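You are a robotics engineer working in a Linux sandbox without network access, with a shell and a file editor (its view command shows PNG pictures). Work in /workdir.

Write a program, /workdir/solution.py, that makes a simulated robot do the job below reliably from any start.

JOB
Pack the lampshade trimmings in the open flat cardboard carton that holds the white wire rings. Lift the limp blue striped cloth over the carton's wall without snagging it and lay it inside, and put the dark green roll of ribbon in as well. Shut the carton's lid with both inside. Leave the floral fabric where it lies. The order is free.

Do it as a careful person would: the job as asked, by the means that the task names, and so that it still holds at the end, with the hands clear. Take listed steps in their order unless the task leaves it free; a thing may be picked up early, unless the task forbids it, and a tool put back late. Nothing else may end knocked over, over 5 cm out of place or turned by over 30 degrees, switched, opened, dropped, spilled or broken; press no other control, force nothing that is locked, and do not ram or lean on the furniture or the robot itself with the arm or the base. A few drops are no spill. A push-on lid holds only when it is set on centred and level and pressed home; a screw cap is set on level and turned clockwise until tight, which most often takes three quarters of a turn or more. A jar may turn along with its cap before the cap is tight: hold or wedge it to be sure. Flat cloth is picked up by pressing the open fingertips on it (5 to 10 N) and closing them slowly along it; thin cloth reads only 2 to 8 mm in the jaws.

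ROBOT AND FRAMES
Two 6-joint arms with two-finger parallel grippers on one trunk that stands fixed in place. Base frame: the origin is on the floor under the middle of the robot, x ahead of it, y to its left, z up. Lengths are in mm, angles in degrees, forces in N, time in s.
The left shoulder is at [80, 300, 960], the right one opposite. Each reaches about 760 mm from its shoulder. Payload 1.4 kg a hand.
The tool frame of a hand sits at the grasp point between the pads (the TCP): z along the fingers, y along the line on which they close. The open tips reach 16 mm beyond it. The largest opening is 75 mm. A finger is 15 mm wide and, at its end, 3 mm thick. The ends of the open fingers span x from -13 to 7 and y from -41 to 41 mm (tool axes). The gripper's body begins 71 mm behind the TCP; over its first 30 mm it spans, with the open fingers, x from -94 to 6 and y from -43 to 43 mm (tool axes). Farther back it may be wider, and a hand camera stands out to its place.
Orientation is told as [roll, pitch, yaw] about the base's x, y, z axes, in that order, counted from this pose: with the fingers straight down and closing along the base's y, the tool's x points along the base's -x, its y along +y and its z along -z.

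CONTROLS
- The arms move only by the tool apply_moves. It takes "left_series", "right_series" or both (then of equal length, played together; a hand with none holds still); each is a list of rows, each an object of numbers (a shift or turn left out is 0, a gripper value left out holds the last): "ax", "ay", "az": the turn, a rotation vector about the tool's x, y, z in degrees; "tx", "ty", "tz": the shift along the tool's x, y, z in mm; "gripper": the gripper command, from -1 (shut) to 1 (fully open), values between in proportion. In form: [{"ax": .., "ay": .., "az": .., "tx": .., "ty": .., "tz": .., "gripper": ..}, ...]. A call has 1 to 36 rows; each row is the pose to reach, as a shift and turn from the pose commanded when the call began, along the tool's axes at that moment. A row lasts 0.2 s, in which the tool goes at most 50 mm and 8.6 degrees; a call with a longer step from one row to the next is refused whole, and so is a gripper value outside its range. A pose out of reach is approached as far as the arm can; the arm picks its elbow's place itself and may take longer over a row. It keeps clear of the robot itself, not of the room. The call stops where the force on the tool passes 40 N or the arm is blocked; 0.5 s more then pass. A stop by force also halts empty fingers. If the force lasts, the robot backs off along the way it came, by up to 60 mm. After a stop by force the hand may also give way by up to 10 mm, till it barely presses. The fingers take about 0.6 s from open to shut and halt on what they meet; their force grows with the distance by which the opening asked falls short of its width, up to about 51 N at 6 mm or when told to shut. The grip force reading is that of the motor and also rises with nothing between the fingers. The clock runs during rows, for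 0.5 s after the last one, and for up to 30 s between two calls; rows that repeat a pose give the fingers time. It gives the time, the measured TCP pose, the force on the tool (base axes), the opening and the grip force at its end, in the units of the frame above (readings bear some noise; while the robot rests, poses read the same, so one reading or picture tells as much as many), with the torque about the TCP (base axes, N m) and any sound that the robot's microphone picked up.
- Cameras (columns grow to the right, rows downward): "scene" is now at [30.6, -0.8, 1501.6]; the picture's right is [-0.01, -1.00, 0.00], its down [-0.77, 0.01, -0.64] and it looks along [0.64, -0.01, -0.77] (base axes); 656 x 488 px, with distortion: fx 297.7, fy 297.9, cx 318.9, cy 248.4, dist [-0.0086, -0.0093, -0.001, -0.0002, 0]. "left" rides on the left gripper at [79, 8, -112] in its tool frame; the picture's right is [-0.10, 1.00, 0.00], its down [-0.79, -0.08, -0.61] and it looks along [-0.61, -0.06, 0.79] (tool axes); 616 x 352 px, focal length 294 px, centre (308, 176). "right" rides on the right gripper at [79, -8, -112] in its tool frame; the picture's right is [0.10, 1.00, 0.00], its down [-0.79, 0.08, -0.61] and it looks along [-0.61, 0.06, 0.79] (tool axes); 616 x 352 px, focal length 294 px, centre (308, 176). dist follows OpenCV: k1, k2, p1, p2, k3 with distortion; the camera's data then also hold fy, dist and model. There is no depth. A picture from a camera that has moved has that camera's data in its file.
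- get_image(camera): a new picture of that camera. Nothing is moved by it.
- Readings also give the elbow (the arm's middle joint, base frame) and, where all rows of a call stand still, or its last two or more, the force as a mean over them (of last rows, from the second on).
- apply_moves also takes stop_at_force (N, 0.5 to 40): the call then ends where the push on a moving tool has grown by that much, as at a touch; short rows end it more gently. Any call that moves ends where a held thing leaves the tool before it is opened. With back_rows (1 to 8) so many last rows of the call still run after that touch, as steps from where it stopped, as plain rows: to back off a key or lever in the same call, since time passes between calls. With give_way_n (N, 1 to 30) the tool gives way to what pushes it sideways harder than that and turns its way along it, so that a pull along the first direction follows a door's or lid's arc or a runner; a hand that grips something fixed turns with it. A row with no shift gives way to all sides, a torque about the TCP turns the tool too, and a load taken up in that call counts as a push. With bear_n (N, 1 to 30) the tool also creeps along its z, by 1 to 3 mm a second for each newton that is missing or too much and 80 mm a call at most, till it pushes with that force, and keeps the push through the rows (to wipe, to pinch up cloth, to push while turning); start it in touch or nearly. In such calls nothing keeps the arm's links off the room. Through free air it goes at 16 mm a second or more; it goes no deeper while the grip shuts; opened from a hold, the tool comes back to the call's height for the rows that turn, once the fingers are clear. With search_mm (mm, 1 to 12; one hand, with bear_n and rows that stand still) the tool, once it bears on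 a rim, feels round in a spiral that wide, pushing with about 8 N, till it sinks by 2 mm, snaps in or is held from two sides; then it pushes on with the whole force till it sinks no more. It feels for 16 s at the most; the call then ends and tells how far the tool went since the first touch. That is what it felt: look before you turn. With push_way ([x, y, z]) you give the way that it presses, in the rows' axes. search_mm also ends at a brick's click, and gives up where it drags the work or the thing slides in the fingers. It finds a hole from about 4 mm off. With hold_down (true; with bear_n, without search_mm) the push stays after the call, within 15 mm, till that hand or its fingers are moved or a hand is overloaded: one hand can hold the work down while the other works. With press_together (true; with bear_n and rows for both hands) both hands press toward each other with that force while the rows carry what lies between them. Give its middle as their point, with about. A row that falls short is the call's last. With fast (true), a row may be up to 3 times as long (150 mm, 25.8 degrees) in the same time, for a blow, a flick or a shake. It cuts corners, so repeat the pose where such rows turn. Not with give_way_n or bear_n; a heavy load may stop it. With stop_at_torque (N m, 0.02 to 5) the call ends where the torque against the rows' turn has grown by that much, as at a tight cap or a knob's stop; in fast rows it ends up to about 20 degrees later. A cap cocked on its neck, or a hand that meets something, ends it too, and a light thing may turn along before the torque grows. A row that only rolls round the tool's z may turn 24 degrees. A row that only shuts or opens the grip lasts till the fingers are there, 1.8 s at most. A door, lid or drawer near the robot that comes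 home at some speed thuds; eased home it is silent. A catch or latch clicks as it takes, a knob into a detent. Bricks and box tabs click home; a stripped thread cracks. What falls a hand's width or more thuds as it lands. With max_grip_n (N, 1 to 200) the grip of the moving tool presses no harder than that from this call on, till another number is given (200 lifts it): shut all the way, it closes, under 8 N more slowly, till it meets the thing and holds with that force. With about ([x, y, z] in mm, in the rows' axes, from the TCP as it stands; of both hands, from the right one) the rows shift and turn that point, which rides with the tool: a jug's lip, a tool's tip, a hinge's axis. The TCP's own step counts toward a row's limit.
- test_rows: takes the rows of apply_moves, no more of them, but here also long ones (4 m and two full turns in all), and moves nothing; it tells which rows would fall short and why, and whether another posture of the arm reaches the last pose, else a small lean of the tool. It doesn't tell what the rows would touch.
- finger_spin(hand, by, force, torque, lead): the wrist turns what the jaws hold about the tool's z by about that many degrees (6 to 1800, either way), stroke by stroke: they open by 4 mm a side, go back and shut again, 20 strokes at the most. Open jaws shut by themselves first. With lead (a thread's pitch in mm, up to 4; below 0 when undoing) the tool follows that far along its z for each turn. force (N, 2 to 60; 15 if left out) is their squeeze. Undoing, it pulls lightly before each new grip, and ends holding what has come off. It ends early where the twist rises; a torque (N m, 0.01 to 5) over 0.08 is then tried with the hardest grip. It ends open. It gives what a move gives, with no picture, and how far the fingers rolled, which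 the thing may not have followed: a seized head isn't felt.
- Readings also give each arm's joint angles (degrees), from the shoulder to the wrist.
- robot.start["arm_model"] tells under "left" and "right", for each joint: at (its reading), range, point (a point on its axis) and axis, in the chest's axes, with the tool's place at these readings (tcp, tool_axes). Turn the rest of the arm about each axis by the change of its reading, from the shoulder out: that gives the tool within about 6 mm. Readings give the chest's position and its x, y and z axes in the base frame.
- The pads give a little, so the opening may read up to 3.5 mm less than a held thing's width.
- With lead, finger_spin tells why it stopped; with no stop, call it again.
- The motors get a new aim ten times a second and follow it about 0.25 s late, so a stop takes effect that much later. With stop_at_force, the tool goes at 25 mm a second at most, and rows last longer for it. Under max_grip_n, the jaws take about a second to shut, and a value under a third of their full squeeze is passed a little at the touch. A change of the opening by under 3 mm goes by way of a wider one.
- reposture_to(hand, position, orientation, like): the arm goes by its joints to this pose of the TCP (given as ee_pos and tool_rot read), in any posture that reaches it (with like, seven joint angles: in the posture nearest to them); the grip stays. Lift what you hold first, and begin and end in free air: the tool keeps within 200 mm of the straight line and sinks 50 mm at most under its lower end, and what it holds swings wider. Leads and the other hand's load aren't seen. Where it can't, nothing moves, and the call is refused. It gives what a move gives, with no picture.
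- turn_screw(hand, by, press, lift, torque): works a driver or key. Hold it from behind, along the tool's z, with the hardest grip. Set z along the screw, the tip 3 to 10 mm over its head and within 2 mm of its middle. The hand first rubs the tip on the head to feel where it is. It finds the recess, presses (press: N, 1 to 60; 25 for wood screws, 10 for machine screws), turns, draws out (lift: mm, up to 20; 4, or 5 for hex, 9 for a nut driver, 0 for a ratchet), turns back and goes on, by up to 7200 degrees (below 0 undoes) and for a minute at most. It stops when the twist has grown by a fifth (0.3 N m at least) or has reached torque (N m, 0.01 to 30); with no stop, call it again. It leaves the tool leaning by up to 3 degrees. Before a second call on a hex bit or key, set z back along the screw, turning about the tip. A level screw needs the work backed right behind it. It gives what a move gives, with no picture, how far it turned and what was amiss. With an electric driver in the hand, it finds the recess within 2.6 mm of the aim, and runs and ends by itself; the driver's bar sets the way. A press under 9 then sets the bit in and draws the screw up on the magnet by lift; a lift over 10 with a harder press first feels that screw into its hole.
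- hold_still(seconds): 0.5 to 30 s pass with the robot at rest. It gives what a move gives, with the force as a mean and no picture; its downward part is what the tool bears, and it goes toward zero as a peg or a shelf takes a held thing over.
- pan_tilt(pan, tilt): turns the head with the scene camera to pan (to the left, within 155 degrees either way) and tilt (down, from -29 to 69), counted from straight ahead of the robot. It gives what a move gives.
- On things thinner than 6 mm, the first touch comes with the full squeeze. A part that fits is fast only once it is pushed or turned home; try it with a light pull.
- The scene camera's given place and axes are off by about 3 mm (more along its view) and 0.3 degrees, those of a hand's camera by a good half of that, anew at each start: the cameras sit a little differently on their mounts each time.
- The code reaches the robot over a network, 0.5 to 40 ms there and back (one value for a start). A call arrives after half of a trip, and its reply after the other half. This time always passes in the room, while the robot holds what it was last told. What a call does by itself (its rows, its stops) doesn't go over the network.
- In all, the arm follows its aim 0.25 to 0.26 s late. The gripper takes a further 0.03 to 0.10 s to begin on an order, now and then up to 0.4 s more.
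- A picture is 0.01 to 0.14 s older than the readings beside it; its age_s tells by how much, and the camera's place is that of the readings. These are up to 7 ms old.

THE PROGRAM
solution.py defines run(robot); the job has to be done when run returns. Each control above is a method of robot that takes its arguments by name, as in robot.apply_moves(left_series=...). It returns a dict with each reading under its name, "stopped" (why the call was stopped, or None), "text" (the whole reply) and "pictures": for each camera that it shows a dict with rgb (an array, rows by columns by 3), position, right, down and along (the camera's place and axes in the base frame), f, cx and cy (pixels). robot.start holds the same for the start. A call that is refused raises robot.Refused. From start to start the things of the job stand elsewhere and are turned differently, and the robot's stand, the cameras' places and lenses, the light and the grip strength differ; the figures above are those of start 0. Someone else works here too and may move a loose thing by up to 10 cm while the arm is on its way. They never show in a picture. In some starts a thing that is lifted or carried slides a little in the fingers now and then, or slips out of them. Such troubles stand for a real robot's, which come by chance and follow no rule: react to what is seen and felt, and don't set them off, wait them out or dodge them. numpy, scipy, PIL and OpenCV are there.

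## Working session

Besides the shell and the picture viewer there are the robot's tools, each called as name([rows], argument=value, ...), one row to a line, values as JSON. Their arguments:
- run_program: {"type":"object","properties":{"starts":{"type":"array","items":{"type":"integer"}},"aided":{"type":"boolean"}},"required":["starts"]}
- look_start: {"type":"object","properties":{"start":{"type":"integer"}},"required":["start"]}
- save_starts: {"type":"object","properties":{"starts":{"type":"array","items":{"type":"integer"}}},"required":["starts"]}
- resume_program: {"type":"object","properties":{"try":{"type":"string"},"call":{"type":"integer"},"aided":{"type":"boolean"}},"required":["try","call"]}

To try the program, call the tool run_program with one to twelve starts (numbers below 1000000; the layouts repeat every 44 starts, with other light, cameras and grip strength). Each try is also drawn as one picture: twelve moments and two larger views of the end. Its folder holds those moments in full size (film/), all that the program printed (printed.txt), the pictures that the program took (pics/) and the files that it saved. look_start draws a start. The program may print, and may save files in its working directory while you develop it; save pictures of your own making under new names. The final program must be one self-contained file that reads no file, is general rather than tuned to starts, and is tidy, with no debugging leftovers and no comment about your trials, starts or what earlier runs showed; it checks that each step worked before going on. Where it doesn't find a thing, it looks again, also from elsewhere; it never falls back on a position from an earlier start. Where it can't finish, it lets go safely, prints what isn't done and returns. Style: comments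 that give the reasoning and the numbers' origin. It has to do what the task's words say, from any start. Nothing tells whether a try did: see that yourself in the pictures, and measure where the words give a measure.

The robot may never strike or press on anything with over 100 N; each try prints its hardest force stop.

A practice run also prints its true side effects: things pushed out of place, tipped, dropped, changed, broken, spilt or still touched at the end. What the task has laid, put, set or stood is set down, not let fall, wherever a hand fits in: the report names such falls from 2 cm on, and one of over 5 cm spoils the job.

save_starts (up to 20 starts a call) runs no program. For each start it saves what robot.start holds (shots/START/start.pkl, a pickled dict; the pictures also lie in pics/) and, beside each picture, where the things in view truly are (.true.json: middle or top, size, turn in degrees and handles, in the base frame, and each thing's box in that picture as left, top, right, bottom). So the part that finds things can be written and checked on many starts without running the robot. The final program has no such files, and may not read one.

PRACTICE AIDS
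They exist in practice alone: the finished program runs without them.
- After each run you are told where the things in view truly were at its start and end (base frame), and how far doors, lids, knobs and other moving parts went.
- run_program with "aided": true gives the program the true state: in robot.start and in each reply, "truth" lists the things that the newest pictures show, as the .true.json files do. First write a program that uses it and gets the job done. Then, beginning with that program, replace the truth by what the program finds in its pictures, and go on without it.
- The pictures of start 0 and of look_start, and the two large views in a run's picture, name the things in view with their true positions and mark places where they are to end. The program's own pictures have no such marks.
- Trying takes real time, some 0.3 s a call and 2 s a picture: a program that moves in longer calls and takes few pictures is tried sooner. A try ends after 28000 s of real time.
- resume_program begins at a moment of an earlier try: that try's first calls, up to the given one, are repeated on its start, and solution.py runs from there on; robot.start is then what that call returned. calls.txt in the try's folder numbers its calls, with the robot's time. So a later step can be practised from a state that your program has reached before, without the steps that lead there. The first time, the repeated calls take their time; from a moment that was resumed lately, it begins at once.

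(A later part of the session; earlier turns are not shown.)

View /workdir/dev/z.jpg

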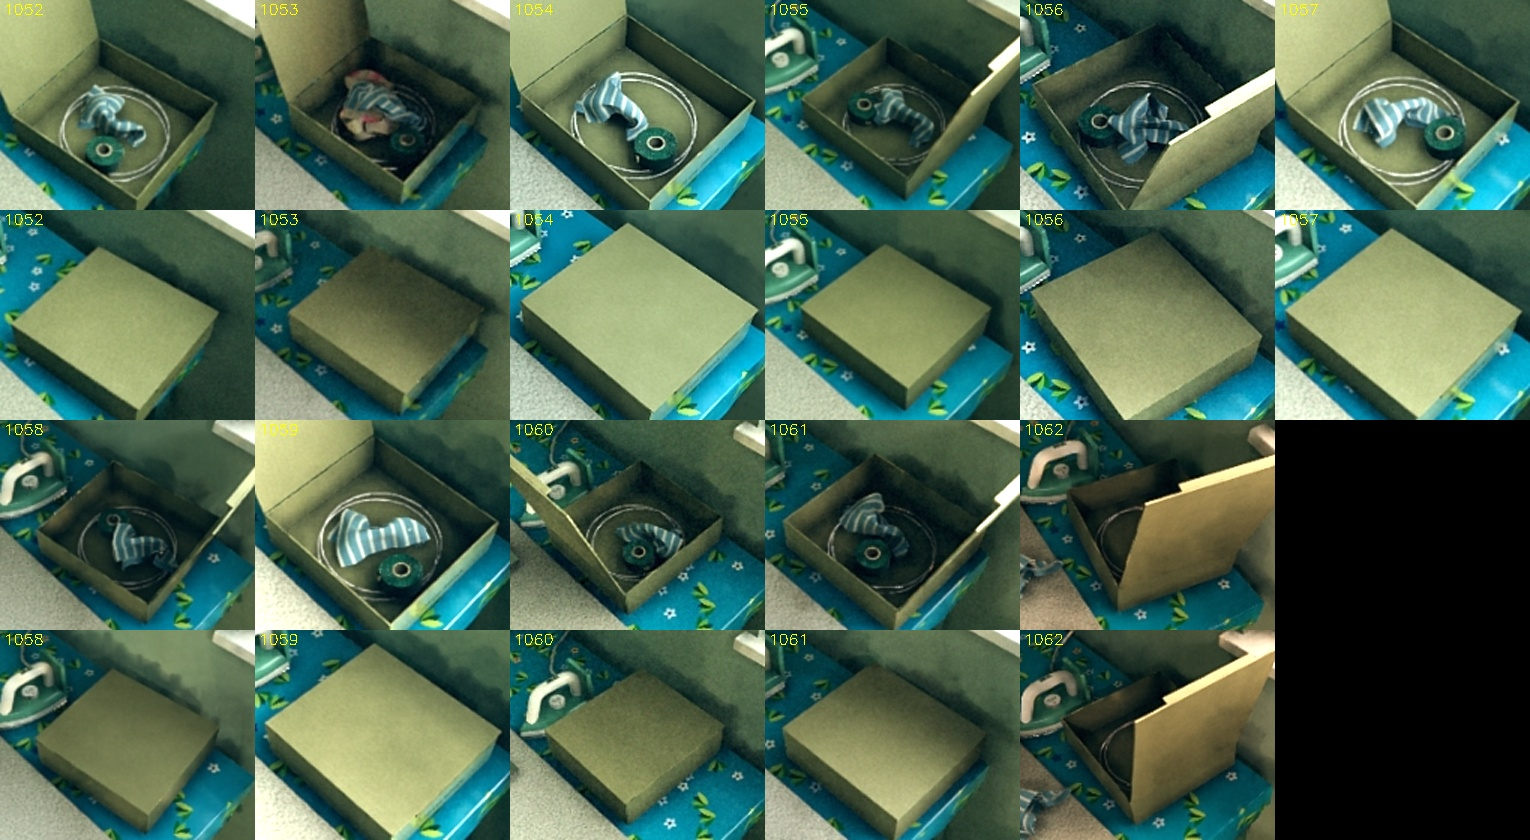

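```bash
cd /workdir && md5sum solution.py && wc -l src/*.py && cat src/a_head.py src/c_see.py
```

```text
4cfd9eeb7c16fbb20d3e9036fd19912f  solution.py
   67 src/a_head.py
  139 src/b_arm.py
  353 src/c_see.py
  306 src/d_plan.py
  104 src/e_move.py
  393 src/f_job.py
 1362 total
"""Pack the ribbon roll and the striped cloth into the ring carton and shut its lid.

The head camera finds the table, the carton, the roll and the cloth; the hand cameras aim each
grip. A model of the arms, made of spheres, chooses the hand, its poses and its way round the open
lid. Lengths are in mm and angles in degrees, in the robot's base frame.
"""
from contextlib import suppress
from dataclasses import dataclass, replace
from itertools import cycle

import cv2
import numpy as np
from scipy.spatial.transform import Rotation, Slerp

# Heights and sizes of the things, as measured on them.
TABLE_Z = 760.0
MAT_Z = 772.0                    # the wool mat is 12 mm thick
CLOTH_Z = 792.0                  # the mean height of the crumpled cloth's surface
FLOOR_Z = 763.0                  # inside the carton, on 3 mm card
RIM_Z = 837.0
HALF_X, HALF_Y = 125.0, 135.0    # the carton along its hinge and across it
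LID_LENGTH = 272.0
LID_OPEN = 105.0                 # where the crease holds the open lid; refined from the picture
SILL_Z = 1000.0                  # the underside of the window sill, which is 20 mm thick
ROLL_RADIUS, ROLL_HEIGHT = 31.5, 29.0
CORE_RADIUS = 13.7               # the outside of the roll's card core, which is 2.5 mm thick

UP = np.array([0.0, 0.0, 1.0])
FINGERS_DOWN = np.diag([-1.0, 1.0, -1.0])    # the tool's axes (columns) at roll = pitch = yaw = 0
SIDE = {"left": 1.0, "right": -1.0}


def unit(v):
    return v / np.linalg.norm(v, axis=-1, keepdims=True)


def dot(a, b):
    return (a * b).sum(-1)


def vectors(x, y, z):
    return np.stack(np.broadcast_arrays(x, y, z), -1).astype(float)


def grid(*ticks):
    return np.stack(np.meshgrid(*ticks, indexing="ij"), -1).reshape(-1, len(ticks)).astype(float)


def turn(axis, angle):
    """Rotation matrices about the base's axis 0, 1 or 2, for one angle or an array of them."""
    a = np.radians(angle)
    i, j = (axis + 1) % 3, (axis + 2) % 3
    m = np.zeros(np.shape(a) + (3, 3))
    m[..., axis, axis] = 1
    m[..., i, i] = m[..., j, j] = np.cos(a)
    m[..., j, i], m[..., i, j] = np.sin(a), -np.sin(a)
    return m


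def attitude(heading, lean, roll=0.0):
    """Tool axes with the fingers leaning from straight down toward a heading, then rolled.

    Without roll the two fingertips are level with each other.
    """
    return turn(2, heading) @ turn(1, -lean) @ turn(2, roll) @ FINGERS_DOWN


# ---------------------------------------------------------------- seeing

class View:
    """A picture with its camera; `free` marks the pixels that the robot itself does not cover."""

    def __init__(self, picture):
        self.rgb = np.asarray(picture["rgb"], np.float32)
        self.eye = np.asarray(picture["position"], float)
        self.axes = np.array([picture["right"], picture["down"], picture["along"]], float)
        self.focal = np.array([picture["f"], picture.get("fy", picture["f"])])
        self.centre = np.array([picture["cx"], picture["cy"]])
        self.dist = picture.get("dist", np.zeros(5))
        self.free = np.ones(self.rgb.shape[:2], np.float32)

    def cover(self, corners):
        """Mark a convex part of the robot, unless it is beside or behind the camera."""
        if (unit(corners - self.eye) @ self.axes[2] > 0.2).all():
            outline = cv2.convexHull(self.project(corners).round().astype(np.int32))
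            cv2.fillConvexPoly(self.free, outline, 0)

    def cover_sphere(self, centre, radius):
        sight = unit(centre - self.eye)
        side = unit(np.cross(sight, self.axes[1]))
        self.cover(centre + circle(radius, 12) @ [side, np.cross(sight, side)])

    def project(self, points):
        local = (points - self.eye) @ self.axes.T
        x, y = np.moveaxis(local[..., :2] / np.maximum(local[..., 2:], 1), -1, 0)
        k1, k2, p1, p2, k3 = self.dist
        r2 = np.minimum(x * x + y * y, 3)    # beyond the picture's corners the polynomial folds back
        gain = 1 + r2 * (k1 + r2 * (k2 + r2 * k3))
        bent = np.stack([x * gain + 2 * p1 * x * y + p2 * (r2 + 2 * x * x),
                         y * gain + 2 * p2 * x * y + p1 * (r2 + 2 * y * y)], -1)
        return self.centre + self.focal * bent

    def on_level(self, points, z):
        """Where the lines of sight through points cross the height z."""
        return self.eye + (points - self.eye) * (z - self.eye[2]) / (points[..., 2:] - self.eye[2])

    def sample(self, places):
        """The log colours at a sheet of places, and which of them are seen.

        In log colours, differences between channels are hues that hold in light and in shade; the
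        12 added keeps the grain of dark pixels from counting as colour.
        """
        pixels = self.project(places).astype(np.float32)
        colours = np.log(cv2.remap(self.rgb, pixels, None, cv2.INTER_LINEAR) + 12)
        return colours, cv2.remap(self.free, pixels, None, cv2.INTER_LINEAR) > 0.99

    def from_above(self, middle, reach, step):
        """The level square round `middle` as seen from above: places, log colours and where seen."""
        ticks = np.arange(-reach, reach + step / 2, step)
        places = middle + vectors(ticks[:, None], ticks, 0)
        return places, *self.sample(places)


def circle(radius, count):
    a = np.arange(count) * 2 * np.pi / count
    return radius * np.stack([np.cos(a), np.sin(a)], -1)


def blur(image, sigma):
    return cv2.GaussianBlur(image.astype(np.float32), (0, 0), sigma)


def shifted(image, offset):
    """What an image shows `offset` (rows, columns) away from each pixel."""
    move = np.float32([[1, 0, -offset[1]], [0, 1, -offset[0]]])
    return cv2.warpAffine(image.astype(np.float32), move, image.shape[1::-1], borderMode=cv2.BORDER_REPLICATE)


def morph(mask, operation, radius):
    disc = cv2.getStructuringElement(cv2.MORPH_ELLIPSE, (2 * radius + 1,) * 2)
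    return cv2.morphologyEx(mask.astype(np.uint8), operation, disc) > 0


def without_cast(colours, seen):
    """Log colours in which the grey mat is grey, whatever the camera and the light.

    In red and in blue the mat falls short of green by 0.06 and 0.11, give or take 0.1. The floral
    fabric is nearly as grey but a little redder, hence the shares off the median.
    """
    red, green, blue = np.moveaxis(blur(colours, 1), -1, 0)
    grey = seen & (np.abs(red - green + 0.06) < 0.14) & (np.abs(blue - green + 0.11) < 0.12) & (green > 4.4)
    if grey.sum() < 200:
        return colours + [0.06, 0, 0.11]
    return colours - [np.percentile((red - green)[grey], 40), 0, np.percentile((blue - green)[grey], 60)]


def is_tablecloth(red, blue):
    """Blue exceeds red by over 1.4 on it, by 0.6 on the roll and by 0.4 on the cloth's stripes."""
    return blue - red > 1.05


def is_mat(red, green, blue):
    """Shade from the lamp leaves the bluer daylight, which adds up to 0.15."""
    return (np.abs(blue - red - 0.05) < 0.13) & (np.abs(blue - green) < 0.07) & (green > 4.2)


def find_table(view):
    """The table's sides as outward directions, and how far its cloth is seen to go in each."""
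    places, colours, seen = view.from_above(vectors(550, 100, TABLE_Z), 700, 4)
    red, green, blue = np.moveaxis(blur(without_cast(colours, seen), 1), -1, 0)
    tablecloth = morph(seen & is_tablecloth(red, blue), cv2.MORPH_OPEN, 2)
    mat = morph(seen & is_mat(red, green, blue), cv2.MORPH_OPEN, 3)
    border = places[morph(mat, cv2.MORPH_GRADIENT, 1) & morph(tablecloth, cv2.MORPH_DILATE, 6)]
    if len(border) < 50:
        return None

    # The mat lies square on the table. Seen along its sides, its border piles up in a few bins.
    def piling(yaw):
        bins = ((border @ turn(2, yaw))[:, :2] / 6 + 1000).astype(int)
        return sum((np.bincount(b) ** 2).sum() for b in bins.T)

    sides = turn(2, max(range(90), key=piling) + np.arange(0, 360, 90))[..., 0]
    return sides, np.percentile(places[tablecloth] @ sides.T, 99.8, axis=0)


def find_sill(view, outward, distance):
    """The sill beyond a side of the table, or None: the first long step from dark wall to white."""
    onward = np.cross(UP, outward) * np.sign(-outward[1])
    places = ((distance + np.arange(-50, 100, 2))[:, None, None] * outward
              + np.arange(-300, 700, 5)[:, None] * onward + SILL_Z * UP)
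    colours, seen = view.sample(places)
    rises = (colours[8:, :, 2] - colours[:-8, :, 2]) * (seen[8:] & seen[:-8])    # about 0.5 at the sill
    steps = morph(rises > 0.25, cv2.MORPH_OPEN, 2)
    long = np.flatnonzero(steps.sum(1) > 16)
    if not len(long):
        return None
    row = long[0] + (rises * steps)[long[0]:long[0] + 8].sum(1).argmax()
    return Sill(places[row + 4][steps[row]][-1], outward, onward)


EDGE_BINS = 16


def edge_maps(view, sigma):
    """For each direction in the picture: how clearly (0 to 1) an edge or a line runs that way."""
    colours = blur(np.log(view.rgb + 12), 0.7)
    gx, gy = (cv2.Scharr(colours, -1, *d, scale=1 / 32) for d in ((1, 0), (0, 1)))
    xx, xy, yy = (blur(dot(a, b), 1.0) for a, b in ((gx, gx), (gx, gy), (gy, gy)))
    maps = []
    for c, s in circle(1, 2 * EDGE_BINS)[:EDGE_BINS]:
        along = np.sqrt(np.abs(c * c * xx + 2 * c * s * xy + s * s * yy))
        across = np.sqrt(np.abs(s * s * xx - 2 * c * s * xy + c * c * yy))
        clear = np.maximum(across - 1.5 * along, 0)
        # Saturating lets the faint rim count nearly as much as the bright window. Patterned
        # surfaces reach up to 0.25 by chance; what the robot hides counts neither way.
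        maps.append(blur((clear / (clear + 0.03) - 0.25) * view.free, sigma))
    return np.array(maps)


def carton_edges(lid, spacing):
    """Points along the carton's edges in its own axes, and the bit of edge each one stands for."""
    corners = np.array([[-1, 1], [-1, -1], [1, -1], [1, 1]]) * [HALF_X, HALF_Y]
    rim, base = vectors(*corners.T, RIM_Z), vectors(*corners.T, TABLE_Z)
    top = on_lid(np.array([-HALF_X, HALF_X]), LID_LENGTH, lid)
    edges = [(rim[0], top[0]), (top[0], top[1]), (top[1], rim[3])] if lid > 10 else []
    for i in range(4):
        edges += [(rim[i - 1], rim[i]), (base[i - 1], base[i]), (base[i], rim[i])]
    points, bits = [], []
    for a, b in edges:
        n = round(np.linalg.norm(b - a) / spacing)
        points += [a + (k + 0.5) / n * (b - a) for k in range(n)]
        bits += [(b - a) / n] * n
    return np.array(points), np.array(bits)


def hidden_by_carton(points, eye, lid):
    """Whether a wall or the lid stands between points and the eye (all in the carton's axes)."""
    def through(p, e, axis, level, low, high):
        with np.errstate(divide="ignore", invalid="ignore"):
            share = (level - p[..., axis]) / (e[..., axis] - p[..., axis])
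            hit = (share > 0.004) & (share < 1)    # a face does not hide its own edges
            for k in {0, 1, 2} - {axis}:
                at = p[..., k] + share * (e[..., k] - p[..., k])
                hit &= (at > low[k]) & (at < high[k])
        return hit

    hinge, tilt = vectors(0, HALF_Y, RIM_Z), turn(0, -lid)
    hidden = through((points - hinge) @ tilt, (eye - hinge) @ tilt, 2, 0, (-HALF_X, -LID_LENGTH), (HALF_X, 0))
    for axis, level in ((0, -HALF_X), (0, HALF_X), (1, -HALF_Y), (1, HALF_Y)):
        hidden |= through(points, eye, axis, level, (-HALF_X, -HALF_Y, TABLE_Z), (HALF_X, HALF_Y, RIM_Z))
    return hidden


def look_up(view, image, points, poses):
    """An image's values at points of the carton for each pose (x, y, yaw); 0 beyond its borders."""
    pixels = view.project(points @ turn(2, -poses[:, 2]) + vectors(poses[:, :1], poses[:, 1:2], 0))
    within = np.clip(pixels, 0, np.array(image.shape[::-1]) - 1)
    column, row = np.moveaxis(within.round().astype(int), -1, 0)
    return image[row, column] * (within == pixels).all(-1), pixels, row, column


def edge_support(view, maps, poses, lid, spacing):
    """For each pose of the carton: the edge evidence along its outline, and the pixels in view."""
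    points, bits = carton_edges(lid, spacing)
    free, pixels, row, column = look_up(view, view.free, points, poses)
    run = look_up(view, view.free, points + bits, poses)[1] - pixels
    direction = np.round(np.arctan2(run[..., 1], run[..., 0]) / np.pi * EDGE_BINS).astype(int) % EDGE_BINS
    eyes = (view.eye - vectors(poses[:, :1], poses[:, 1:2], 0)) @ turn(2, poses[:, 2])
    length = np.linalg.norm(run, axis=-1) * free * ~hidden_by_carton(points, eyes, lid)
    return dot(maps[direction, row, column], length), length.sum(1)


def carton_faces(lid):
    """Points spread over the carton's box and lid, in its own axes."""
    return np.vstack([grid((-100, 100), (-110, 110), (TABLE_Z + 15, RIM_Z)),
                      on_lid(*grid((-100, 0, 100), (80, 160, 245)).T, lid)])


def fit_carton(view, poses, lid, last=None):
    """The carton that fits best near one of the poses and near that lid angle, or None.

    In full view the outline is some 900 pixels long, with a mean evidence of about 0.4. The mat has
    straight edges too, so a fit loses all its worth where half of it shows mat or tablecloth. To
    count as moved from where it was `last` seen, the carton has to fit a fifth better elsewhere.
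    """
    wide, sharp = edge_maps(view, 2.5), edge_maps(view, 0.8)
    red, green, blue = np.moveaxis(blur(without_cast(np.log(view.rgb + 12), view.free > 0), 1.5), -1, 0)
    not_card = blur((is_tablecloth(red, blue) | is_mat(red, green, blue)) * view.free, 3)

    def rate(maps, poses, angle, spacing):
        evidence, length = edge_support(view, maps, poses, angle, spacing)
        foreign = look_up(view, not_card, carton_faces(angle), poses)[0].mean(1)
        if last:
            evidence = evidence * np.where(last.is_near(poses), 1, 0.83)
        return np.maximum(evidence, 0) * (1 - 2 * foreign) - 0.5 * abs(angle - lid), length

    rough = np.concatenate([rate(wide, part, lid, 35)[0] for part in np.array_split(poses, len(poses) // 2000 + 1)])
    nudges, fits = grid(*[(0, -2, -1, 1, 2)] * 3), []
    for _ in range(6):
        pose, angle = poses[rough.argmax()], lid
        rough[(np.abs(poses - pose) < [35, 35, 12]).all(-1)] = -np.inf
        for maps, step in ((wide, 4), (wide, 0), (sharp, 2), (sharp, 1), (sharp, 1)):
            # 0.4 degrees move a wall's end by 1 mm. The round without a step tries all lid angles.
            guesses = pose + (nudges * step * [1, 1, 0.4] if step else nudges[:1])
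            angles = angle + step * np.array([0, -0.5, 0.5]) if step else np.arange(0, 121, 2.5)
            rating = np.array([rate(maps, guesses, a, 12) for a in angles])
            i, j = np.unravel_index(rating[:, 0].argmax(), rating[:, 0].shape)
            pose, angle = guesses[j], angles[i]
        fits.append((*rating[i, :, j], Carton(*pose, angle)))
    evidence, length, carton = max(fits, key=lambda fit: fit[0])
    return carton if length > 350 and evidence > 0.2 * length else None


def carton_places(table):
    """Poses (x, y, yaw) to try. The carton may hide the table's end, and so lie beyond what is seen."""
    sides, distances = table
    poses = grid(np.arange(PLATE_X + HALF_X, 900, 16), range(-500, 500, 16), range(0, 360, 6))
    return poses[(poses[:, :2] @ sides[:, :2].T < distances + 120).all(1)]


def find_roll(view, middle, reach, close=False):
    """The middle of the roll's top face near `middle`, on that level, or None.

    All the way round it shows a dark hole, a white core and dark green ribbon. Each of these signs
    is scaled so that the roll reaches 0.6 or more, even in the bluish shade of the carton, while the
    tablecloth's flowers and leaves and the iron's dial stay at 0.4 or less in one of them. From
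    close by they stay under 0.2, but the hand's sag may make the thin core seem a fifth wider.
    """
    step, radii, least = (1, (-3, -1.5, 0, 1.5), 0.25) if close else (2, (-1.5,), 0.5)
    places, colours, seen = view.from_above(middle, reach, step)
    colours = without_cast(colours, seen)
    sharp, smooth = blur(colours, 1 / step), blur(colours, 2.5 / step) * seen[..., None]
    likeness = []
    for ray in circle(1 / step, 16):
        core = np.max([shifted(sharp, (CORE_RADIUS + more) * ray) for more in radii], 0)
        core_red, core_green, core_blue = np.moveaxis(core, -1, 0)
        red, green, blue = np.moveaxis(shifted(smooth, (CORE_RADIUS + ROLL_RADIUS) / 2 * ray), -1, 0)
        likeness.append(np.minimum.reduce([2 * (core_blue - smooth[..., 2]), 1 + core_red - core_green,
                                           core_red - red, 2 * (green - red), 3 + 10 * (green - blue)]))
    likeness = np.sort(likeness, 0)[4] * seen    # a quarter of it may be hidden
    return places[np.unravel_index(likeness.argmax(), seen.shape)] if likeness.max() > least else None


def fit_core(view, top):
    """From close by: the exact middle of the roll's top, whose distance the core's size gives.

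    The hand is up to 15 mm lower than it reads, which would shift a slanting sight by 25 mm.
    """
    shifts = grid(np.arange(-3, 3.1, 0.5), np.arange(-3, 3.1, 0.5), range(-44, 45, 2))
    tops = top + shifts * [1, 1, 0] + shifts[:, 2:] * unit(top - view.eye)
    (core, _), (ribbon, seen) = (view.sample(tops[:, None] + vectors(*circle(CORE_RADIUS + off, 32).T, 0))
                                 for off in (-0.8, 0.8))
    return tops[dot((core - ribbon)[..., 0], seen).argmax()]


def find_cloth(view, middle, reach):
    """The places near `middle`, on that level, that the striped cloth covers, or None.

    Light thrown back by the card turns its blue to grey, so it is told by its pattern: light lines
    some 21 mm apart, each between two bands that are darker by 0.3 and bluer by 0.25. Blur and
    folds leave a quarter of these contrasts. Nearly black pixels have no hue to go by.
    """
    places, colours, seen = view.from_above(middle, reach, 2)
    colours, seen = blur(without_cast(colours, seen), 0.6), morph(seen, cv2.MORPH_ERODE, 3)
    lines = repeated = np.zeros_like(seen)
    for along in circle(1, 16)[:8]:
        across = np.array([-along[1], along[0]])
        line, found = np.mean([shifted(colours, k * along) for k in np.linspace(-3, 3, 5)], 0), seen
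        for band in (shifted(line, 4.5 * across), shifted(line, -4.5 * across)):
            (red, green, blue), (r, g, b) = np.moveaxis([band, line - band], -1, 1)
            found = (found & (g > 0.08) & (r - b > 0.05) & (b > 0.3 * g) & (b < g + 0.02) & (green > 3.8)
                     & (blue - red > 0.08) & (blue - green > -0.05) & ~is_tablecloth(red, blue))
        wide = morph(found, cv2.MORPH_DILATE, 2)
        lines = lines | found
        repeated = repeated | found & (sum(shifted(wide, k * across) for k in (-12, -9, 9, 12)) > 0)
    patches = morph(morph(morph(lines, cv2.MORPH_CLOSE, 8), cv2.MORPH_OPEN, 3), cv2.MORPH_DILATE, 3)
    _, labels = cv2.connectedComponents(patches.astype(np.uint8))
    weights = np.bincount(labels.ravel(), (repeated & patches).ravel())
    # The cloth has 150 such pixels or more, other things have under 50.
    return places[labels == weights.argmax()] if weights.max() > 70 else None


def judge_cloth(view, carton, places):
    """From find_cloth's places: where to pinch the cloth, and whether all of it is in the carton.

    Whatever is inside is seen through the rim, so its lines of sight cross the rim's height within
    the walls (known to 8 mm). A pinch near the middle keeps the hang short; the fingers need 30 mm
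    beside a wall.
    """
    if places is None:
        return None, False
    middle = places.mean(0)
    inside = (np.percentile(carton.depth_inside(view.on_level(places, RIM_Z)), 2) > -8
              and carton.depth_inside(middle) > 35)
    costs = np.linalg.norm(places - middle, axis=1) + 5 * np.maximum(30 - np.abs(carton.depth_inside(places)), 0)
    return places[costs.argmin()], inside


def find_hang(view, grip):
    """How far the cloth seems to hang below the grip. Folds toward the camera add up to 70 mm."""
    places = find_cloth(view, grip - 80 * UP, 220)
    if places is None:
        return 0.0
    ahead, sights = (grip - view.eye) * [1, 1, 0], places - view.eye
    return grip[2] - view.eye[2] - (sights[:, 2] * (ahead @ ahead) / (sights @ ahead)).min()


def find_bare_mat(view, beside):
    """Places near `beside`, 35 mm apart, where the mat is bare for 60 mm all round."""
    places, colours, seen = view.from_above(vectors(*beside[:2], MAT_Z), 300, 5)
    red, green, blue = np.moveaxis(blur(without_cast(colours, seen), 1), -1, 0)
    mat = seen & is_mat(red, green, blue)
    room = 5 * cv2.distanceTransform(np.pad(mat, 1).astype(np.uint8), cv2.DIST_L2, 5)[1:-1, 1:-1]
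    spots = []
    while room.max() >= 60:
        spots.append(places[np.unravel_index(room.argmax(), room.shape)])
        room[np.linalg.norm(places - spots[-1], axis=-1) < 35] = 0
    return np.array(spots).reshape(-1, 3)
```

```bash
cd /workdir && cat dev/common.py; ls shots | tr '\n' ' '; ls runs/028_start1053 runs/028_start1053/pics runs/028_start1062/pics; cat runs/028_start1053/printed.txt
```

```text
import glob,pickle,json,sys,time
for f in sorted(glob.glob('/workdir/src/*.py')): exec(compile(open(f).read().replace('    evidence, length, carton = max(','    globals().update(FITS=fits); evidence, length, carton = max('),f,'exec'))
def load(s):
    d=pickle.load(open(f'/workdir/shots/{s}/start.pkl','rb'))
    T={}
    for c in ('left','right','scene'):
        try: T.update({x['name']:x for x in json.load(open(f'/workdir/shots/{s}/pics/000_{c}.true.json'))['things']})
        except FileNotFoundError: pass
    return d,T
def getq(d,h): return np.delete(np.array(d[h+'_joint angles'],float),2)
class Fake:
    Refused=Exception
    def __init__(s,readings,pics): s.start={'pictures':{'scene':{'position':[30,0,1500]}},**readings}; s.pics=pics
    def get_image(s,camera): return {'pictures':s.pics}
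def sview(d,cam='scene',pic=None):
    j=Job(Fake(d,{cam:pic} if pic else d['pictures']))
    return j.head_view() if cam=='scene' else j.hand_view(j.arms[cam])
def loadpic(f):
    p=json.load(open(f.replace('.png','.json')))
    p['rgb']=cv2.imread(f)[:,:,::-1].copy()
    return p
def runviews(pattern):
    """(run, call no, camera, who, view, truth, readings, file) for each picture of the runs"""
    for r in sorted(glob.glob('/workdir/runs/'+pattern)):
        try: V=pickle.load(open(r+'/views.pkl','rb'))
        except FileNotFoundError: continue
        F=[f for f in sorted(glob.glob(r+'/pics/*.png')) if '/000_' not in f]
        F=F[len(F)-len(V):]
        T={}
        for (n,cam,who,rd,tr),f in zip(V,F):
            T={**T,**{x['name']:x for x in tr or []}}
            yield r.split('/')[-1].replace('_start','/'),n,cam,who.split('<')[-1],(lambda rd=rd,cam=cam,f=f: sview(rd,cam,loadpic(f))),T,rd,f
0 1 10 11 12 13 14 15 16 17 18 19 2 20 21 22 23 24 25 26 27 28 29 3 30 31 32 33 34 35 36 37 38 39 4 40 41 42 43 44 45 46 47 5 6 7 8 9 runs/028_start1053:
calls.txt
film
film.png
pics
printed.txt
solution.py

runs/028_start1053/pics:
000_left.json
000_left.png
000_right.json
000_right.png
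000_scene.json
000_scene.png
007_scene.json
007_scene.png
008_scene.json
008_scene.png
009_scene.json
009_scene.png
013_right.json
013_right.png
016_right.json
016_right.png
018_right.json
018_right.png
037_scene.json
037_scene.png
039_scene.json
039_scene.png
050_scene.json
050_scene.png
051_scene.json
051_scene.png
052_scene.json
052_scene.png
053_scene.json
053_scene.png
057_left.json
057_left.png
066_scene.json
066_scene.png
067_scene.json
067_scene.png
070_scene.json
070_scene.png
077_scene.json
077_scene.png
078_scene.json
078_scene.png
080_right.json
080_right.png
085_left.json
085_left.png
089_scene.json
089_scene.png
090_scene.json
090_scene.png
092_right.json
092_right.png
097_left.json
097_left.png
103_right.json
103_right.png
106_scene.json
106_scene.png
107_scene.json
107_scene.png
109_right.json
109_right.png
114_left.json
114_left.png
120_right.json
120_right.png
123_scene.json
123_scene.png
124_scene.json
124_scene.png
126_left.json
126_left.png
132_right.json
132_right.png
135_scene.json
135_scene.png
136_scene.json
136_scene.png
138_left.json
138_left.png
144_right.json
144_right.png
147_scene.json
147_scene.png
148_scene.json
148_scene.png
150_left.json
150_left.png
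156_left.json
156_left.png
159_scene.json
159_scene.png
160_scene.json
160_scene.png
163_left.json
163_left.png
170_scene.json
170_scene.png
171_scene.json
171_scene.png
173_scene.json
173_scene.png
179_scene.json
179_scene.png
180_scene.json
180_scene.png
181_scene.json
181_scene.png
182_scene.json
182_scene.png
184_scene.json
184_scene.png
188_scene.json
188_scene.png
190_scene.json
190_scene.png
202_scene.json
202_scene.png

runs/028_start1062/pics:
000_left.json
000_left.png
000_right.json
000_right.png
000_scene.json
000_scene.png
007_scene.json
007_scene.png
009_scene.json
009_scene.png
011_scene.json
011_scene.png
013_scene.json
013_scene.png
015_scene.json
015_scene.png
017_scene.json
017_scene.png
019_scene.json
019_scene.png
021_scene.json
021_scene.png
023_scene.json
023_scene.png
025_scene.json
025_scene.png
Trying again: no hand can bring the striped cloth to the carton
Trying again: the striped cloth is no longer where it was
Trying again: the striped cloth is no longer where it was
Trying again: the striped cloth is no longer where it was
Trying again: the striped cloth is no longer where it was
Trying again: the striped cloth is no longer where it was
The roll and the cloth are in the carton, and its lid is shut.
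```

```bash
cd /workdir && cat src/f_job.py
```

```text
# ---------------------------------------------------------------- the job

HEAD_POSES = ((0, 54), (-20, 48), (15, 62))     # pan and tilt; the first shows all that the hands reach
WORK_MIDDLE, WORK_REACH = (450, 0), 450         # middle and half width of all that the hands reach
HIDING_PLACES = ((0, 0), (0, 240), (-230, 0), (230, 0), (0, -240))    # in and round the carton, in its axes
ROUNDS = 10                                     # of looking and acting, for each step


class Job:
    """Each step looks first and tells whether it is done; if not, it acts and is called again."""

    def __init__(self, robot):
        self.robot = robot
        self.arms = {hand: Arm(robot, hand) for hand in SIDE}
        self.head_poses = cycle(HEAD_POSES)
        self.head_place = np.array(robot.start["pictures"]["scene"]["position"], float)
        self.room = self.sill = None
        self.hiding_places = cycle(HIDING_PLACES)
        self.expected = {}       # where each thing was last seen or let go
        self.missed_at = None    # where a hand's camera last missed a thing
        self.roll_place = None   # once it has been seen in the carton
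        self.held = None         # the thing and the stroke that picked it
        self.draws = self.presses = 0

    # Looking

    def head_view(self):
        view = View(self.robot.get_image(camera="scene")["pictures"]["scene"])
        view.cover(grid((-60, PLATE_X), (-PLATE_Y, PLATE_Y), (PLATE_Z,)))
        for arm in self.arms.values():
            for centre, radius in zip(*arm_spheres(arm.hand, arm.joints, arm.opening)):
                view.cover_sphere(centre, radius + 6)
        return view

    def hand_view(self, arm):
        view = View(self.robot.get_image(camera=arm.hand)["pictures"][arm.hand])
        finger = np.vstack([grid((-15, 9), (-2, 5), (TIP + 2,)), grid((-94, 8), (-2, 38), (-71,))])
        finger += [0, arm.opening / 2, 0]
        for part in (finger, finger * [1, -1, 1], grid((-96, 8), (-60, 60), (-68, -100))):
            view.cover(arm.position + part @ arm.axes.T)
        return view

    def turn_head(self):
        pan, tilt = next(self.head_poses)
        self.robot.pan_tilt(pan=pan, tilt=tilt)

    def survey(self):
        """Find the carton. The table stands in a corner, so its far sides stand for the walls."""
        self.turn_head()
        view = self.head_view()
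        table = find_table(view)
        carton = table and fit_carton(view, carton_places(table), LID_OPEN)
        if not carton:
            raise Trouble("the carton is not in sight")
        corners, walls = carton.to_base(grid((-HALF_X, HALF_X), (-HALF_Y, HALF_Y), (0,))), []
        for side, distance in zip(*table):
            if side[0] < 0.3:
                continue
            if sill := find_sill(view, side, distance):
                self.sill = sill
            walls.append((side, sill.corner @ side if sill else max(distance + 20, (corners @ side).max() + 10)))
        self.room = Room(carton, tuple(walls))
        return True

    def see_carton_again(self):
        """The carton within 120 mm of where it was, or None if an arm hides over half of it."""
        view, last, shifts = self.head_view(), self.room.carton, range(-120, 121, 15)
        pose = np.array([[last.x, last.y, last.yaw]])
        if look_up(view, view.free, carton_faces(last.lid), pose)[0].mean() < 0.5:
            return None
        return fit_carton(view, pose + grid(shifts, shifts, range(-36, 37, 6)), last.lid - self.room.sweep, last)

    def update_carton(self):
        carton = self.see_carton_again()
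        if not carton:
            self.turn_head()
            raise Trouble("the carton is no longer in sight")
        self.room = Room(carton, self.room.walls)

    def carton_has_moved(self):
        """A glance while an arm is on its way, since someone may shift the carton meanwhile."""
        seen = self.see_carton_again()
        if not seen or self.room.carton.is_near([seen.x, seen.y, seen.yaw]):
            return False
        self.room = Room(seen, self.room.walls)
        return True

    def hand_views(self, place):
        """Views of a place from each hand, taken as they are needed."""
        for look in sorted((plan_look(self.room, hand, place) for hand in SIDE), key=lambda s: s.cost):
            if look.cost < UNSAFE:
                arm = self.enter(look)
                view = self.hand_view(arm)
                self.park(arm)
                yield view

    def spot(self, thing, view):
        """Where to grip a thing, on the surface under it, and whether all of it is in the carton."""
        carton = self.room.carton
        if thing is ROLL:
            place = find_roll(view, vectors(*WORK_MIDDLE, MAT_Z + ROLL_HEIGHT), WORK_REACH)
            inside = place is not None and carton.depth_inside(place) > ROLL_RADIUS / 2
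        else:
            place, inside = judge_cloth(view, carton, find_cloth(view, vectors(*WORK_MIDDLE, CLOTH_Z), WORK_REACH))
        if place is None:
            return None
        self.expected[thing] = vectors(*place[:2], FLOOR_Z if carton.depth_inside(place) > 0 else MAT_Z)
        return self.expected[thing], inside

    def locate(self, thing):
        """Spot a thing from the head or, where the carton hides it, from a hand."""
        carton, found = self.room.carton, self.spot(thing, self.head_view())
        if found and (thing is ROLL or share_hidden(carton, found[0], self.head_place) < 0.3):
            return found
        place = self.expected.pop(thing, None)
        for view in self.hand_views(carton.to_base([*next(self.hiding_places), MAT_Z]) if place is None else place):
            if better := self.spot(thing, view):
                return better
        if not found:
            self.turn_head()
            raise Trouble(f"the {thing.name} is not in sight")
        return found

    def miss(self, thing):
        """A thing that the hand's camera misses has probably been moved, so the head looks again.

        If the head then finds it in the same place, the head is believed.
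        """
        place = self.expected[thing]
        if self.missed_at is None or np.linalg.norm(place - self.missed_at) > 15:
            self.missed_at = place
            raise Trouble(f"the {thing.name} is no longer where it was")

    # Getting about

    def draw_back(self):
        """All the things stand ahead, so straight back is the one way that is free unseen."""
        for arm in self.arms.values():
            if not self.is_parked(arm):
                position, axes = tool_pose(arm.hand, PARKED[arm.hand])
                arm.set_opening(0)
                arm.follow([vectors(240, arm.position[1], 935), position], [arm.axes, axes])
        return True

    def travel(self, arm, goal, opening=None):
        arm.withdraw()
        load = self.held[0].load if self.held else ()
        start = joints(arm.hand, arm.aim, arm.aim_axes)[0]
        way = plan_route(self.room, arm.hand, start, goal, max(arm.opening, opening or 0), load)
        if way is None:
            raise Trouble(f"the {arm.hand} arm finds no free way")
        arm.follow(*tool_pose(arm.hand, way), 30 if load else 42, opening)

    def enter(self, stroke, opening=None):
        """Bring a stroke's arm to where it begins."""
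        if stroke.cost >= UNSAFE:
            raise Trouble("no hand has room or reach for it")
        arm = self.arms[stroke.hand]
        self.travel(arm, stroke.entry(), opening)
        arm.stroke = stroke
        return arm

    def is_parked(self, arm):
        return np.linalg.norm(arm.aim - tool_pose(arm.hand, PARKED[arm.hand])[0]) < 1

    def park(self, arm):
        """Friction leaves the folded arm under 10 mm off; more shows that `aim` has gone astray."""
        for _ in range(2):
            if not self.is_parked(arm):
                self.travel(arm, PARKED[arm.hand], 0)
            if np.linalg.norm(arm.position - arm.aim) > 10:
                arm.reset_aim()

    # Picking up and putting down

    def grip_roll(self, arm):
        """The open jaws leave 6 mm on either side of the roll, so the hand's camera aims them."""
        top = expected = arm.stroke.positions[-1] + (ROLL_HEIGHT - TIP) * UP
        for _ in range(4):
            view = self.hand_view(arm)
            seen = find_roll(view, top, 100, close=True)
            seen = None if seen is None else fit_core(view, seen)
            # A wrist that is read 6 degrees off makes 25 mm at the fingertips; the head adds 8 mm.
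            if seen is not None and np.linalg.norm((seen - expected)[:2]) < 40:
                top = seen
            else:
                self.miss(ROLL)
            off = (top - arm.position) * [1, 1, 0]
            if abs(off @ arm.axes[:, 1]) < 1.5 and np.linalg.norm(off) < 5:
                break
            arm.settle_at(top + (TIP + 12) * UP, 1.2)
        arm.lower_to_touch(TABLE_Z + TIP - 8)
        if arm.position[2] > top[2] + TIP - ROLL_HEIGHT / 2:
            raise Trouble("a finger has come down on the roll")
        arm.shift(10 * UP)    # only unloads the fingertips, so that they slide when they shut
        arm.set_opening(0)

    def grip_cloth(self, arm):
        """Press the open fingertips on the cloth's middle and shut them slowly along it."""
        way = arm.stroke
        pinch = vectors(*arm.position[:2], CLOTH_Z)
        places = find_cloth(self.hand_view(arm), pinch, 130)
        # Pinched at its edge, the cloth would hang too low: it has to reach out on all sides.
        if places is None or ((places - pinch)[:, :2] @ circle(1, 16).T).max(0).min() < 12:
            self.miss(CLOTH)
        arm.follow(way.positions[3:], way.axes[3:], 18)
        arm.lower_to_touch(TABLE_Z + TIP - 8)
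        try:
            arm.set_opening(55, 35, 15, 0)
        except Trouble:    # a fold that springs from the jaws stops the call, but more are gathered
            arm.set_opening(0)

    def check_grip(self, arm, thing):
        if not thing.width[0] < arm.opening < thing.width[1]:
            raise Trouble(f"the {thing.name} is not in the {arm.hand} hand")

    def pick_up(self, thing, pick):
        arm = self.enter(Stroke(pick.hand, *approach(pick.positions, pick.axes), pick.cost), FULL_OPENING)
        arm.follow(arm.stroke.positions[:3], arm.stroke.axes[:3], 25)
        (self.grip_roll if thing is ROLL else self.grip_cloth)(arm)
        arm.stroke, self.held = pick, (thing, pick)
        self.check_grip(arm, thing)
        width = arm.opening
        arm.withdraw()
        self.check_grip(arm, thing)
        # The pads settle by about 1 mm. The jaws close more where the roll slides toward their tips.
        if thing is ROLL and arm.opening < width - 2.5:
            raise Trouble("the roll is sliding out of the fingers")
        if thing is CLOTH and find_hang(self.head_view(), arm.position) > 200:
            raise Trouble("the cloth hangs too low to clear the wall")

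    def set_down(self, arm, thing):
        """Down the arm's stroke till the thing rests, and open."""
        way = arm.stroke
        if thing is ROLL:
            arm.follow(way.positions[1:] + 10 * UP, way.axes[1:], 18)
            arm.lower_to_touch(TABLE_Z + TIP - 8)
            arm.shift(10 * UP)
        else:
            arm.follow(way.positions, way.axes, 18)
        if arm.position[2] > way.positions[-1, 2] + 40:
            raise Trouble(f"the {thing.name} has met something on its way down")
        self.release(arm)

    def release(self, arm):
        (thing, _), self.held = self.held, None
        self.expected[thing] = vectors(*arm.position[:2], MAT_Z)
        arm.set_opening(thing.release)

    def plan_put_after(self, thing, pick):
        return plan_put(self.room, pick.hand, thing, pick.axes[-1][2], self.roll_place)

    def choose_strokes(self, thing, place):
        """The best stroke to pick a thing up and the one to put it down, or None.

        Where only one hand reaches the thing and the lid is in its way, that hand lays it on a bare
        spot of the mat for the other one.
        """
        picks = [plan_pick(self.room, hand, thing, place, lean) for hand in SIDE for lean in thing.leans]
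        pairs = [(pick, self.plan_put_after(thing, pick)) for pick in picks if pick.cost < UNSAFE]
        ways = [(pick.cost + put.cost, pick, put) for pick, put in pairs if put.cost < UNSAFE]
        if pairs and all(cost > AWKWARD for cost, _, _ in ways):
            pick = min(picks, key=lambda stroke: stroke.cost)
            spots = find_bare_mat(self.head_view(), place)
            for spot in spots[np.linalg.norm(spots - foot(other(pick.hand)), axis=1).argsort()[:8]]:
                lay = plan_pick(self.room, pick.hand, thing, spot, lean=np.degrees(np.arccos(-pick.axes[-1][2, 2])))
                take = plan_pick(self.room, other(pick.hand), thing, spot)
                if max(lay.cost, take.cost) < UNSAFE and (put := self.plan_put_after(thing, take)).cost < UNSAFE:
                    ways.append((pick.cost + lay.cost + take.cost + put.cost + AWKWARD / 2, pick, lay))
        return min(ways, key=lambda way: way[0])[1:] if ways else None

    def pack(self, thing):
        self.update_carton()
        place, inside = self.locate(thing)
        if inside:
            if thing is ROLL:
                self.roll_place = place
            return True
        carton, strokes = self.room.carton, self.choose_strokes(thing, place)
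        if not strokes:
            if carton.lid < 92 or carton.to_own(place)[1] < HALF_Y:
                raise Trouble(f"no hand can bring the {thing.name} to the carton")
            self.push_lid(86)    # it leans out over the thing; upright, it leaves room on both its sides
            return False
        pick, put = strokes
        self.pick_up(thing, pick)
        arm = self.enter(self.plan_put_after(thing, pick) if self.carton_has_moved() else put)
        if self.carton_has_moved():
            self.enter(self.plan_put_after(thing, pick))
        self.check_grip(arm, thing)
        self.set_down(arm, thing)
        self.park(arm)
        return False

    # The lid

    def clear_sill(self):
        """If the lid would catch on the window sill, draw the carton a little way onto the table.

        Hand and wall may be 15 mm off, and the carton must not end 50 mm out of place, so a draw
        is short; each further one reaches 5 mm farther, as the one before has fallen short.
        """
        self.update_carton()
        clearance = self.sill.clearance(self.room.carton) if self.sill else np.inf
        if clearance > 5 or self.draws == 5:
            return True
        stroke, idle = min((plan_draw(self.room, hand, -self.sill.outward) for hand in SIDE),
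                           key=lambda plan: plan[0].cost)
        pull = -self.sill.outward * (idle + min(13 - clearance, 20) + 5 * self.draws)
        self.draws += 1
        arm = self.enter(stroke, 0)
        arm.follow(stroke.positions, stroke.axes, 18)
        arm.shift(pull, 8)
        arm.shift(-pull)
        self.park(arm)
        return False

    def push_lid(self, end):
        push = min((plan_lid_push(self.room, hand, end) for hand in SIDE), key=lambda stroke: stroke.cost)
        arm = self.enter(push, 0)
        if self.carton_has_moved():
            raise Trouble("the carton has been moved")
        self.room = replace(self.room, sweep=self.room.carton.lid - end)
        arm.clicked = False
        arm.follow(push.positions, push.axes, 16)
        if end == 0 and not arm.clicked:
            arm.lower_to_touch(RIM_Z - 15)
            self.presses += 1
        self.park(arm)

    def shut_lid(self):
        """First over the top from behind, then home from above: one attitude cannot do both."""
        self.update_carton()
        lid = self.room.carton.lid
        # The tab holds the lid 4 degrees ajar until it clicks in, which the head cannot tell apart.
        if lid < 10 and any(arm.clicked for arm in self.arms.values()):
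            return True
        if lid < 10 and self.presses >= 3:    # each may slide the carton by 10 mm
            raise Trouble("the lid is down, but its tab has not clicked in")
        self.push_lid(40 if lid > 60 else 0)
        return False

    # When a step fails

    def recover(self):
        """Put what is held back where it came from, and park the arms."""
        if self.held:
            thing, pick = self.held
            arm = self.arms[pick.hand]
            if arm.opening > thing.width[0]:
                self.set_down(self.enter(pick), thing)
            else:
                self.release(arm)
        if self.room:
            for arm in self.arms.values():
                self.park(arm)

    def carry_out(self, step):
        for _ in range(ROUNDS):
            try:
                self.recover()
                if step():
                    return True
            except (Trouble, self.robot.Refused) as trouble:
                print(f"Trying again: {trouble}")
        return False

    def let_go(self):
        """End with empty hands: if the way back is barred, set the load down right where it is."""
        with suppress(Trouble, self.robot.Refused):
            self.recover()
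        if self.held:
            arm = self.arms[self.held[1].hand]
            with suppress(Trouble, self.robot.Refused):
                arm.lower_to_touch(TABLE_Z + TIP)
                self.release(arm)
                arm.shift(80 * UP)


def run(robot):
    job = Job(robot)
    steps = [("draw the arms back", job.draw_back),
             ("find the carton", job.survey),
             ("put the ribbon roll in", lambda: job.pack(ROLL)),
             ("lay the striped cloth in", lambda: job.pack(CLOTH)),
             ("make room for the lid", job.clear_sill),
             ("shut the lid", job.shut_lid)]
    for number, (_, step) in enumerate(steps):
        if not job.carry_out(step):
            job.let_go()
            print("Not done: " + ", ".join(name for name, _ in steps[number:]))
            return
    print("The roll and the cloth are in the carton, and its lid is shut.")
```

```bash
cd /workdir && python3 dev/tile.py 2 runs/028_start1053/pics/007_scene.png runs/028_start1062/pics/007_scene.png runs/028_start1053/pics/057_left.png runs/028_start1053/pics/080_right.png && cat dev/tile.py dev/ends.py
```

```text
import sys,cv2,numpy as np
n=int(sys.argv[1]); fs=sys.argv[2:]
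ims=[cv2.imread(f) for f in fs]
h=max(i.shape[0] for i in ims); w=max(i.shape[1] for i in ims)
out=np.zeros((h*((len(ims)+n-1)//n),w*n,3),np.uint8)
for k,(i,f) in enumerate(zip(ims,fs)):
    cv2.putText(i,f.split('/')[-1],(5,15),0,.5,(0,0,255))
    out[k//n*h:k//n*h+i.shape[0],k%n*w:k%n*w+i.shape[1]]=i
cv2.imwrite('/workdir/dev/z.jpg',out)
import sys,glob,cv2,numpy as np
sys.path.insert(0,'/workdir/dev')
from common import *
tiles=[]
for r in sorted(glob.glob('/workdir/runs/'+sys.argv[1])):
    s=int(r.split('start')[1]); F=sorted(glob.glob(r+'/pics/*_scene.png'))
    c=np.array(load(s%44)[1]['ring carton']['centre'])
    col=[]
    for f in (F[-5],F[-1]):
        p=loadpic(f); u,v=View(p).project(c).round().astype(int)
        im=cv2.imread(f)[max(v-75,0):max(v-75,0)+140,u-85:u+85]
        im=cv2.resize(im,(255,210),interpolation=cv2.INTER_CUBIC); im=np.clip(im*1.4,0,255).astype(np.uint8)
        cv2.putText(im,str(s),(3,14),0,.5,(0,255,255)); col.append(im)
    tiles.append(np.vstack(col))
while len(tiles)%6: tiles.append(np.zeros_like(tiles[0]))
cv2.imwrite('/workdir/dev/z.jpg',np.vstack([np.hstack(tiles[i:i+6]) for i in range(0,len(tiles),6)]))
```

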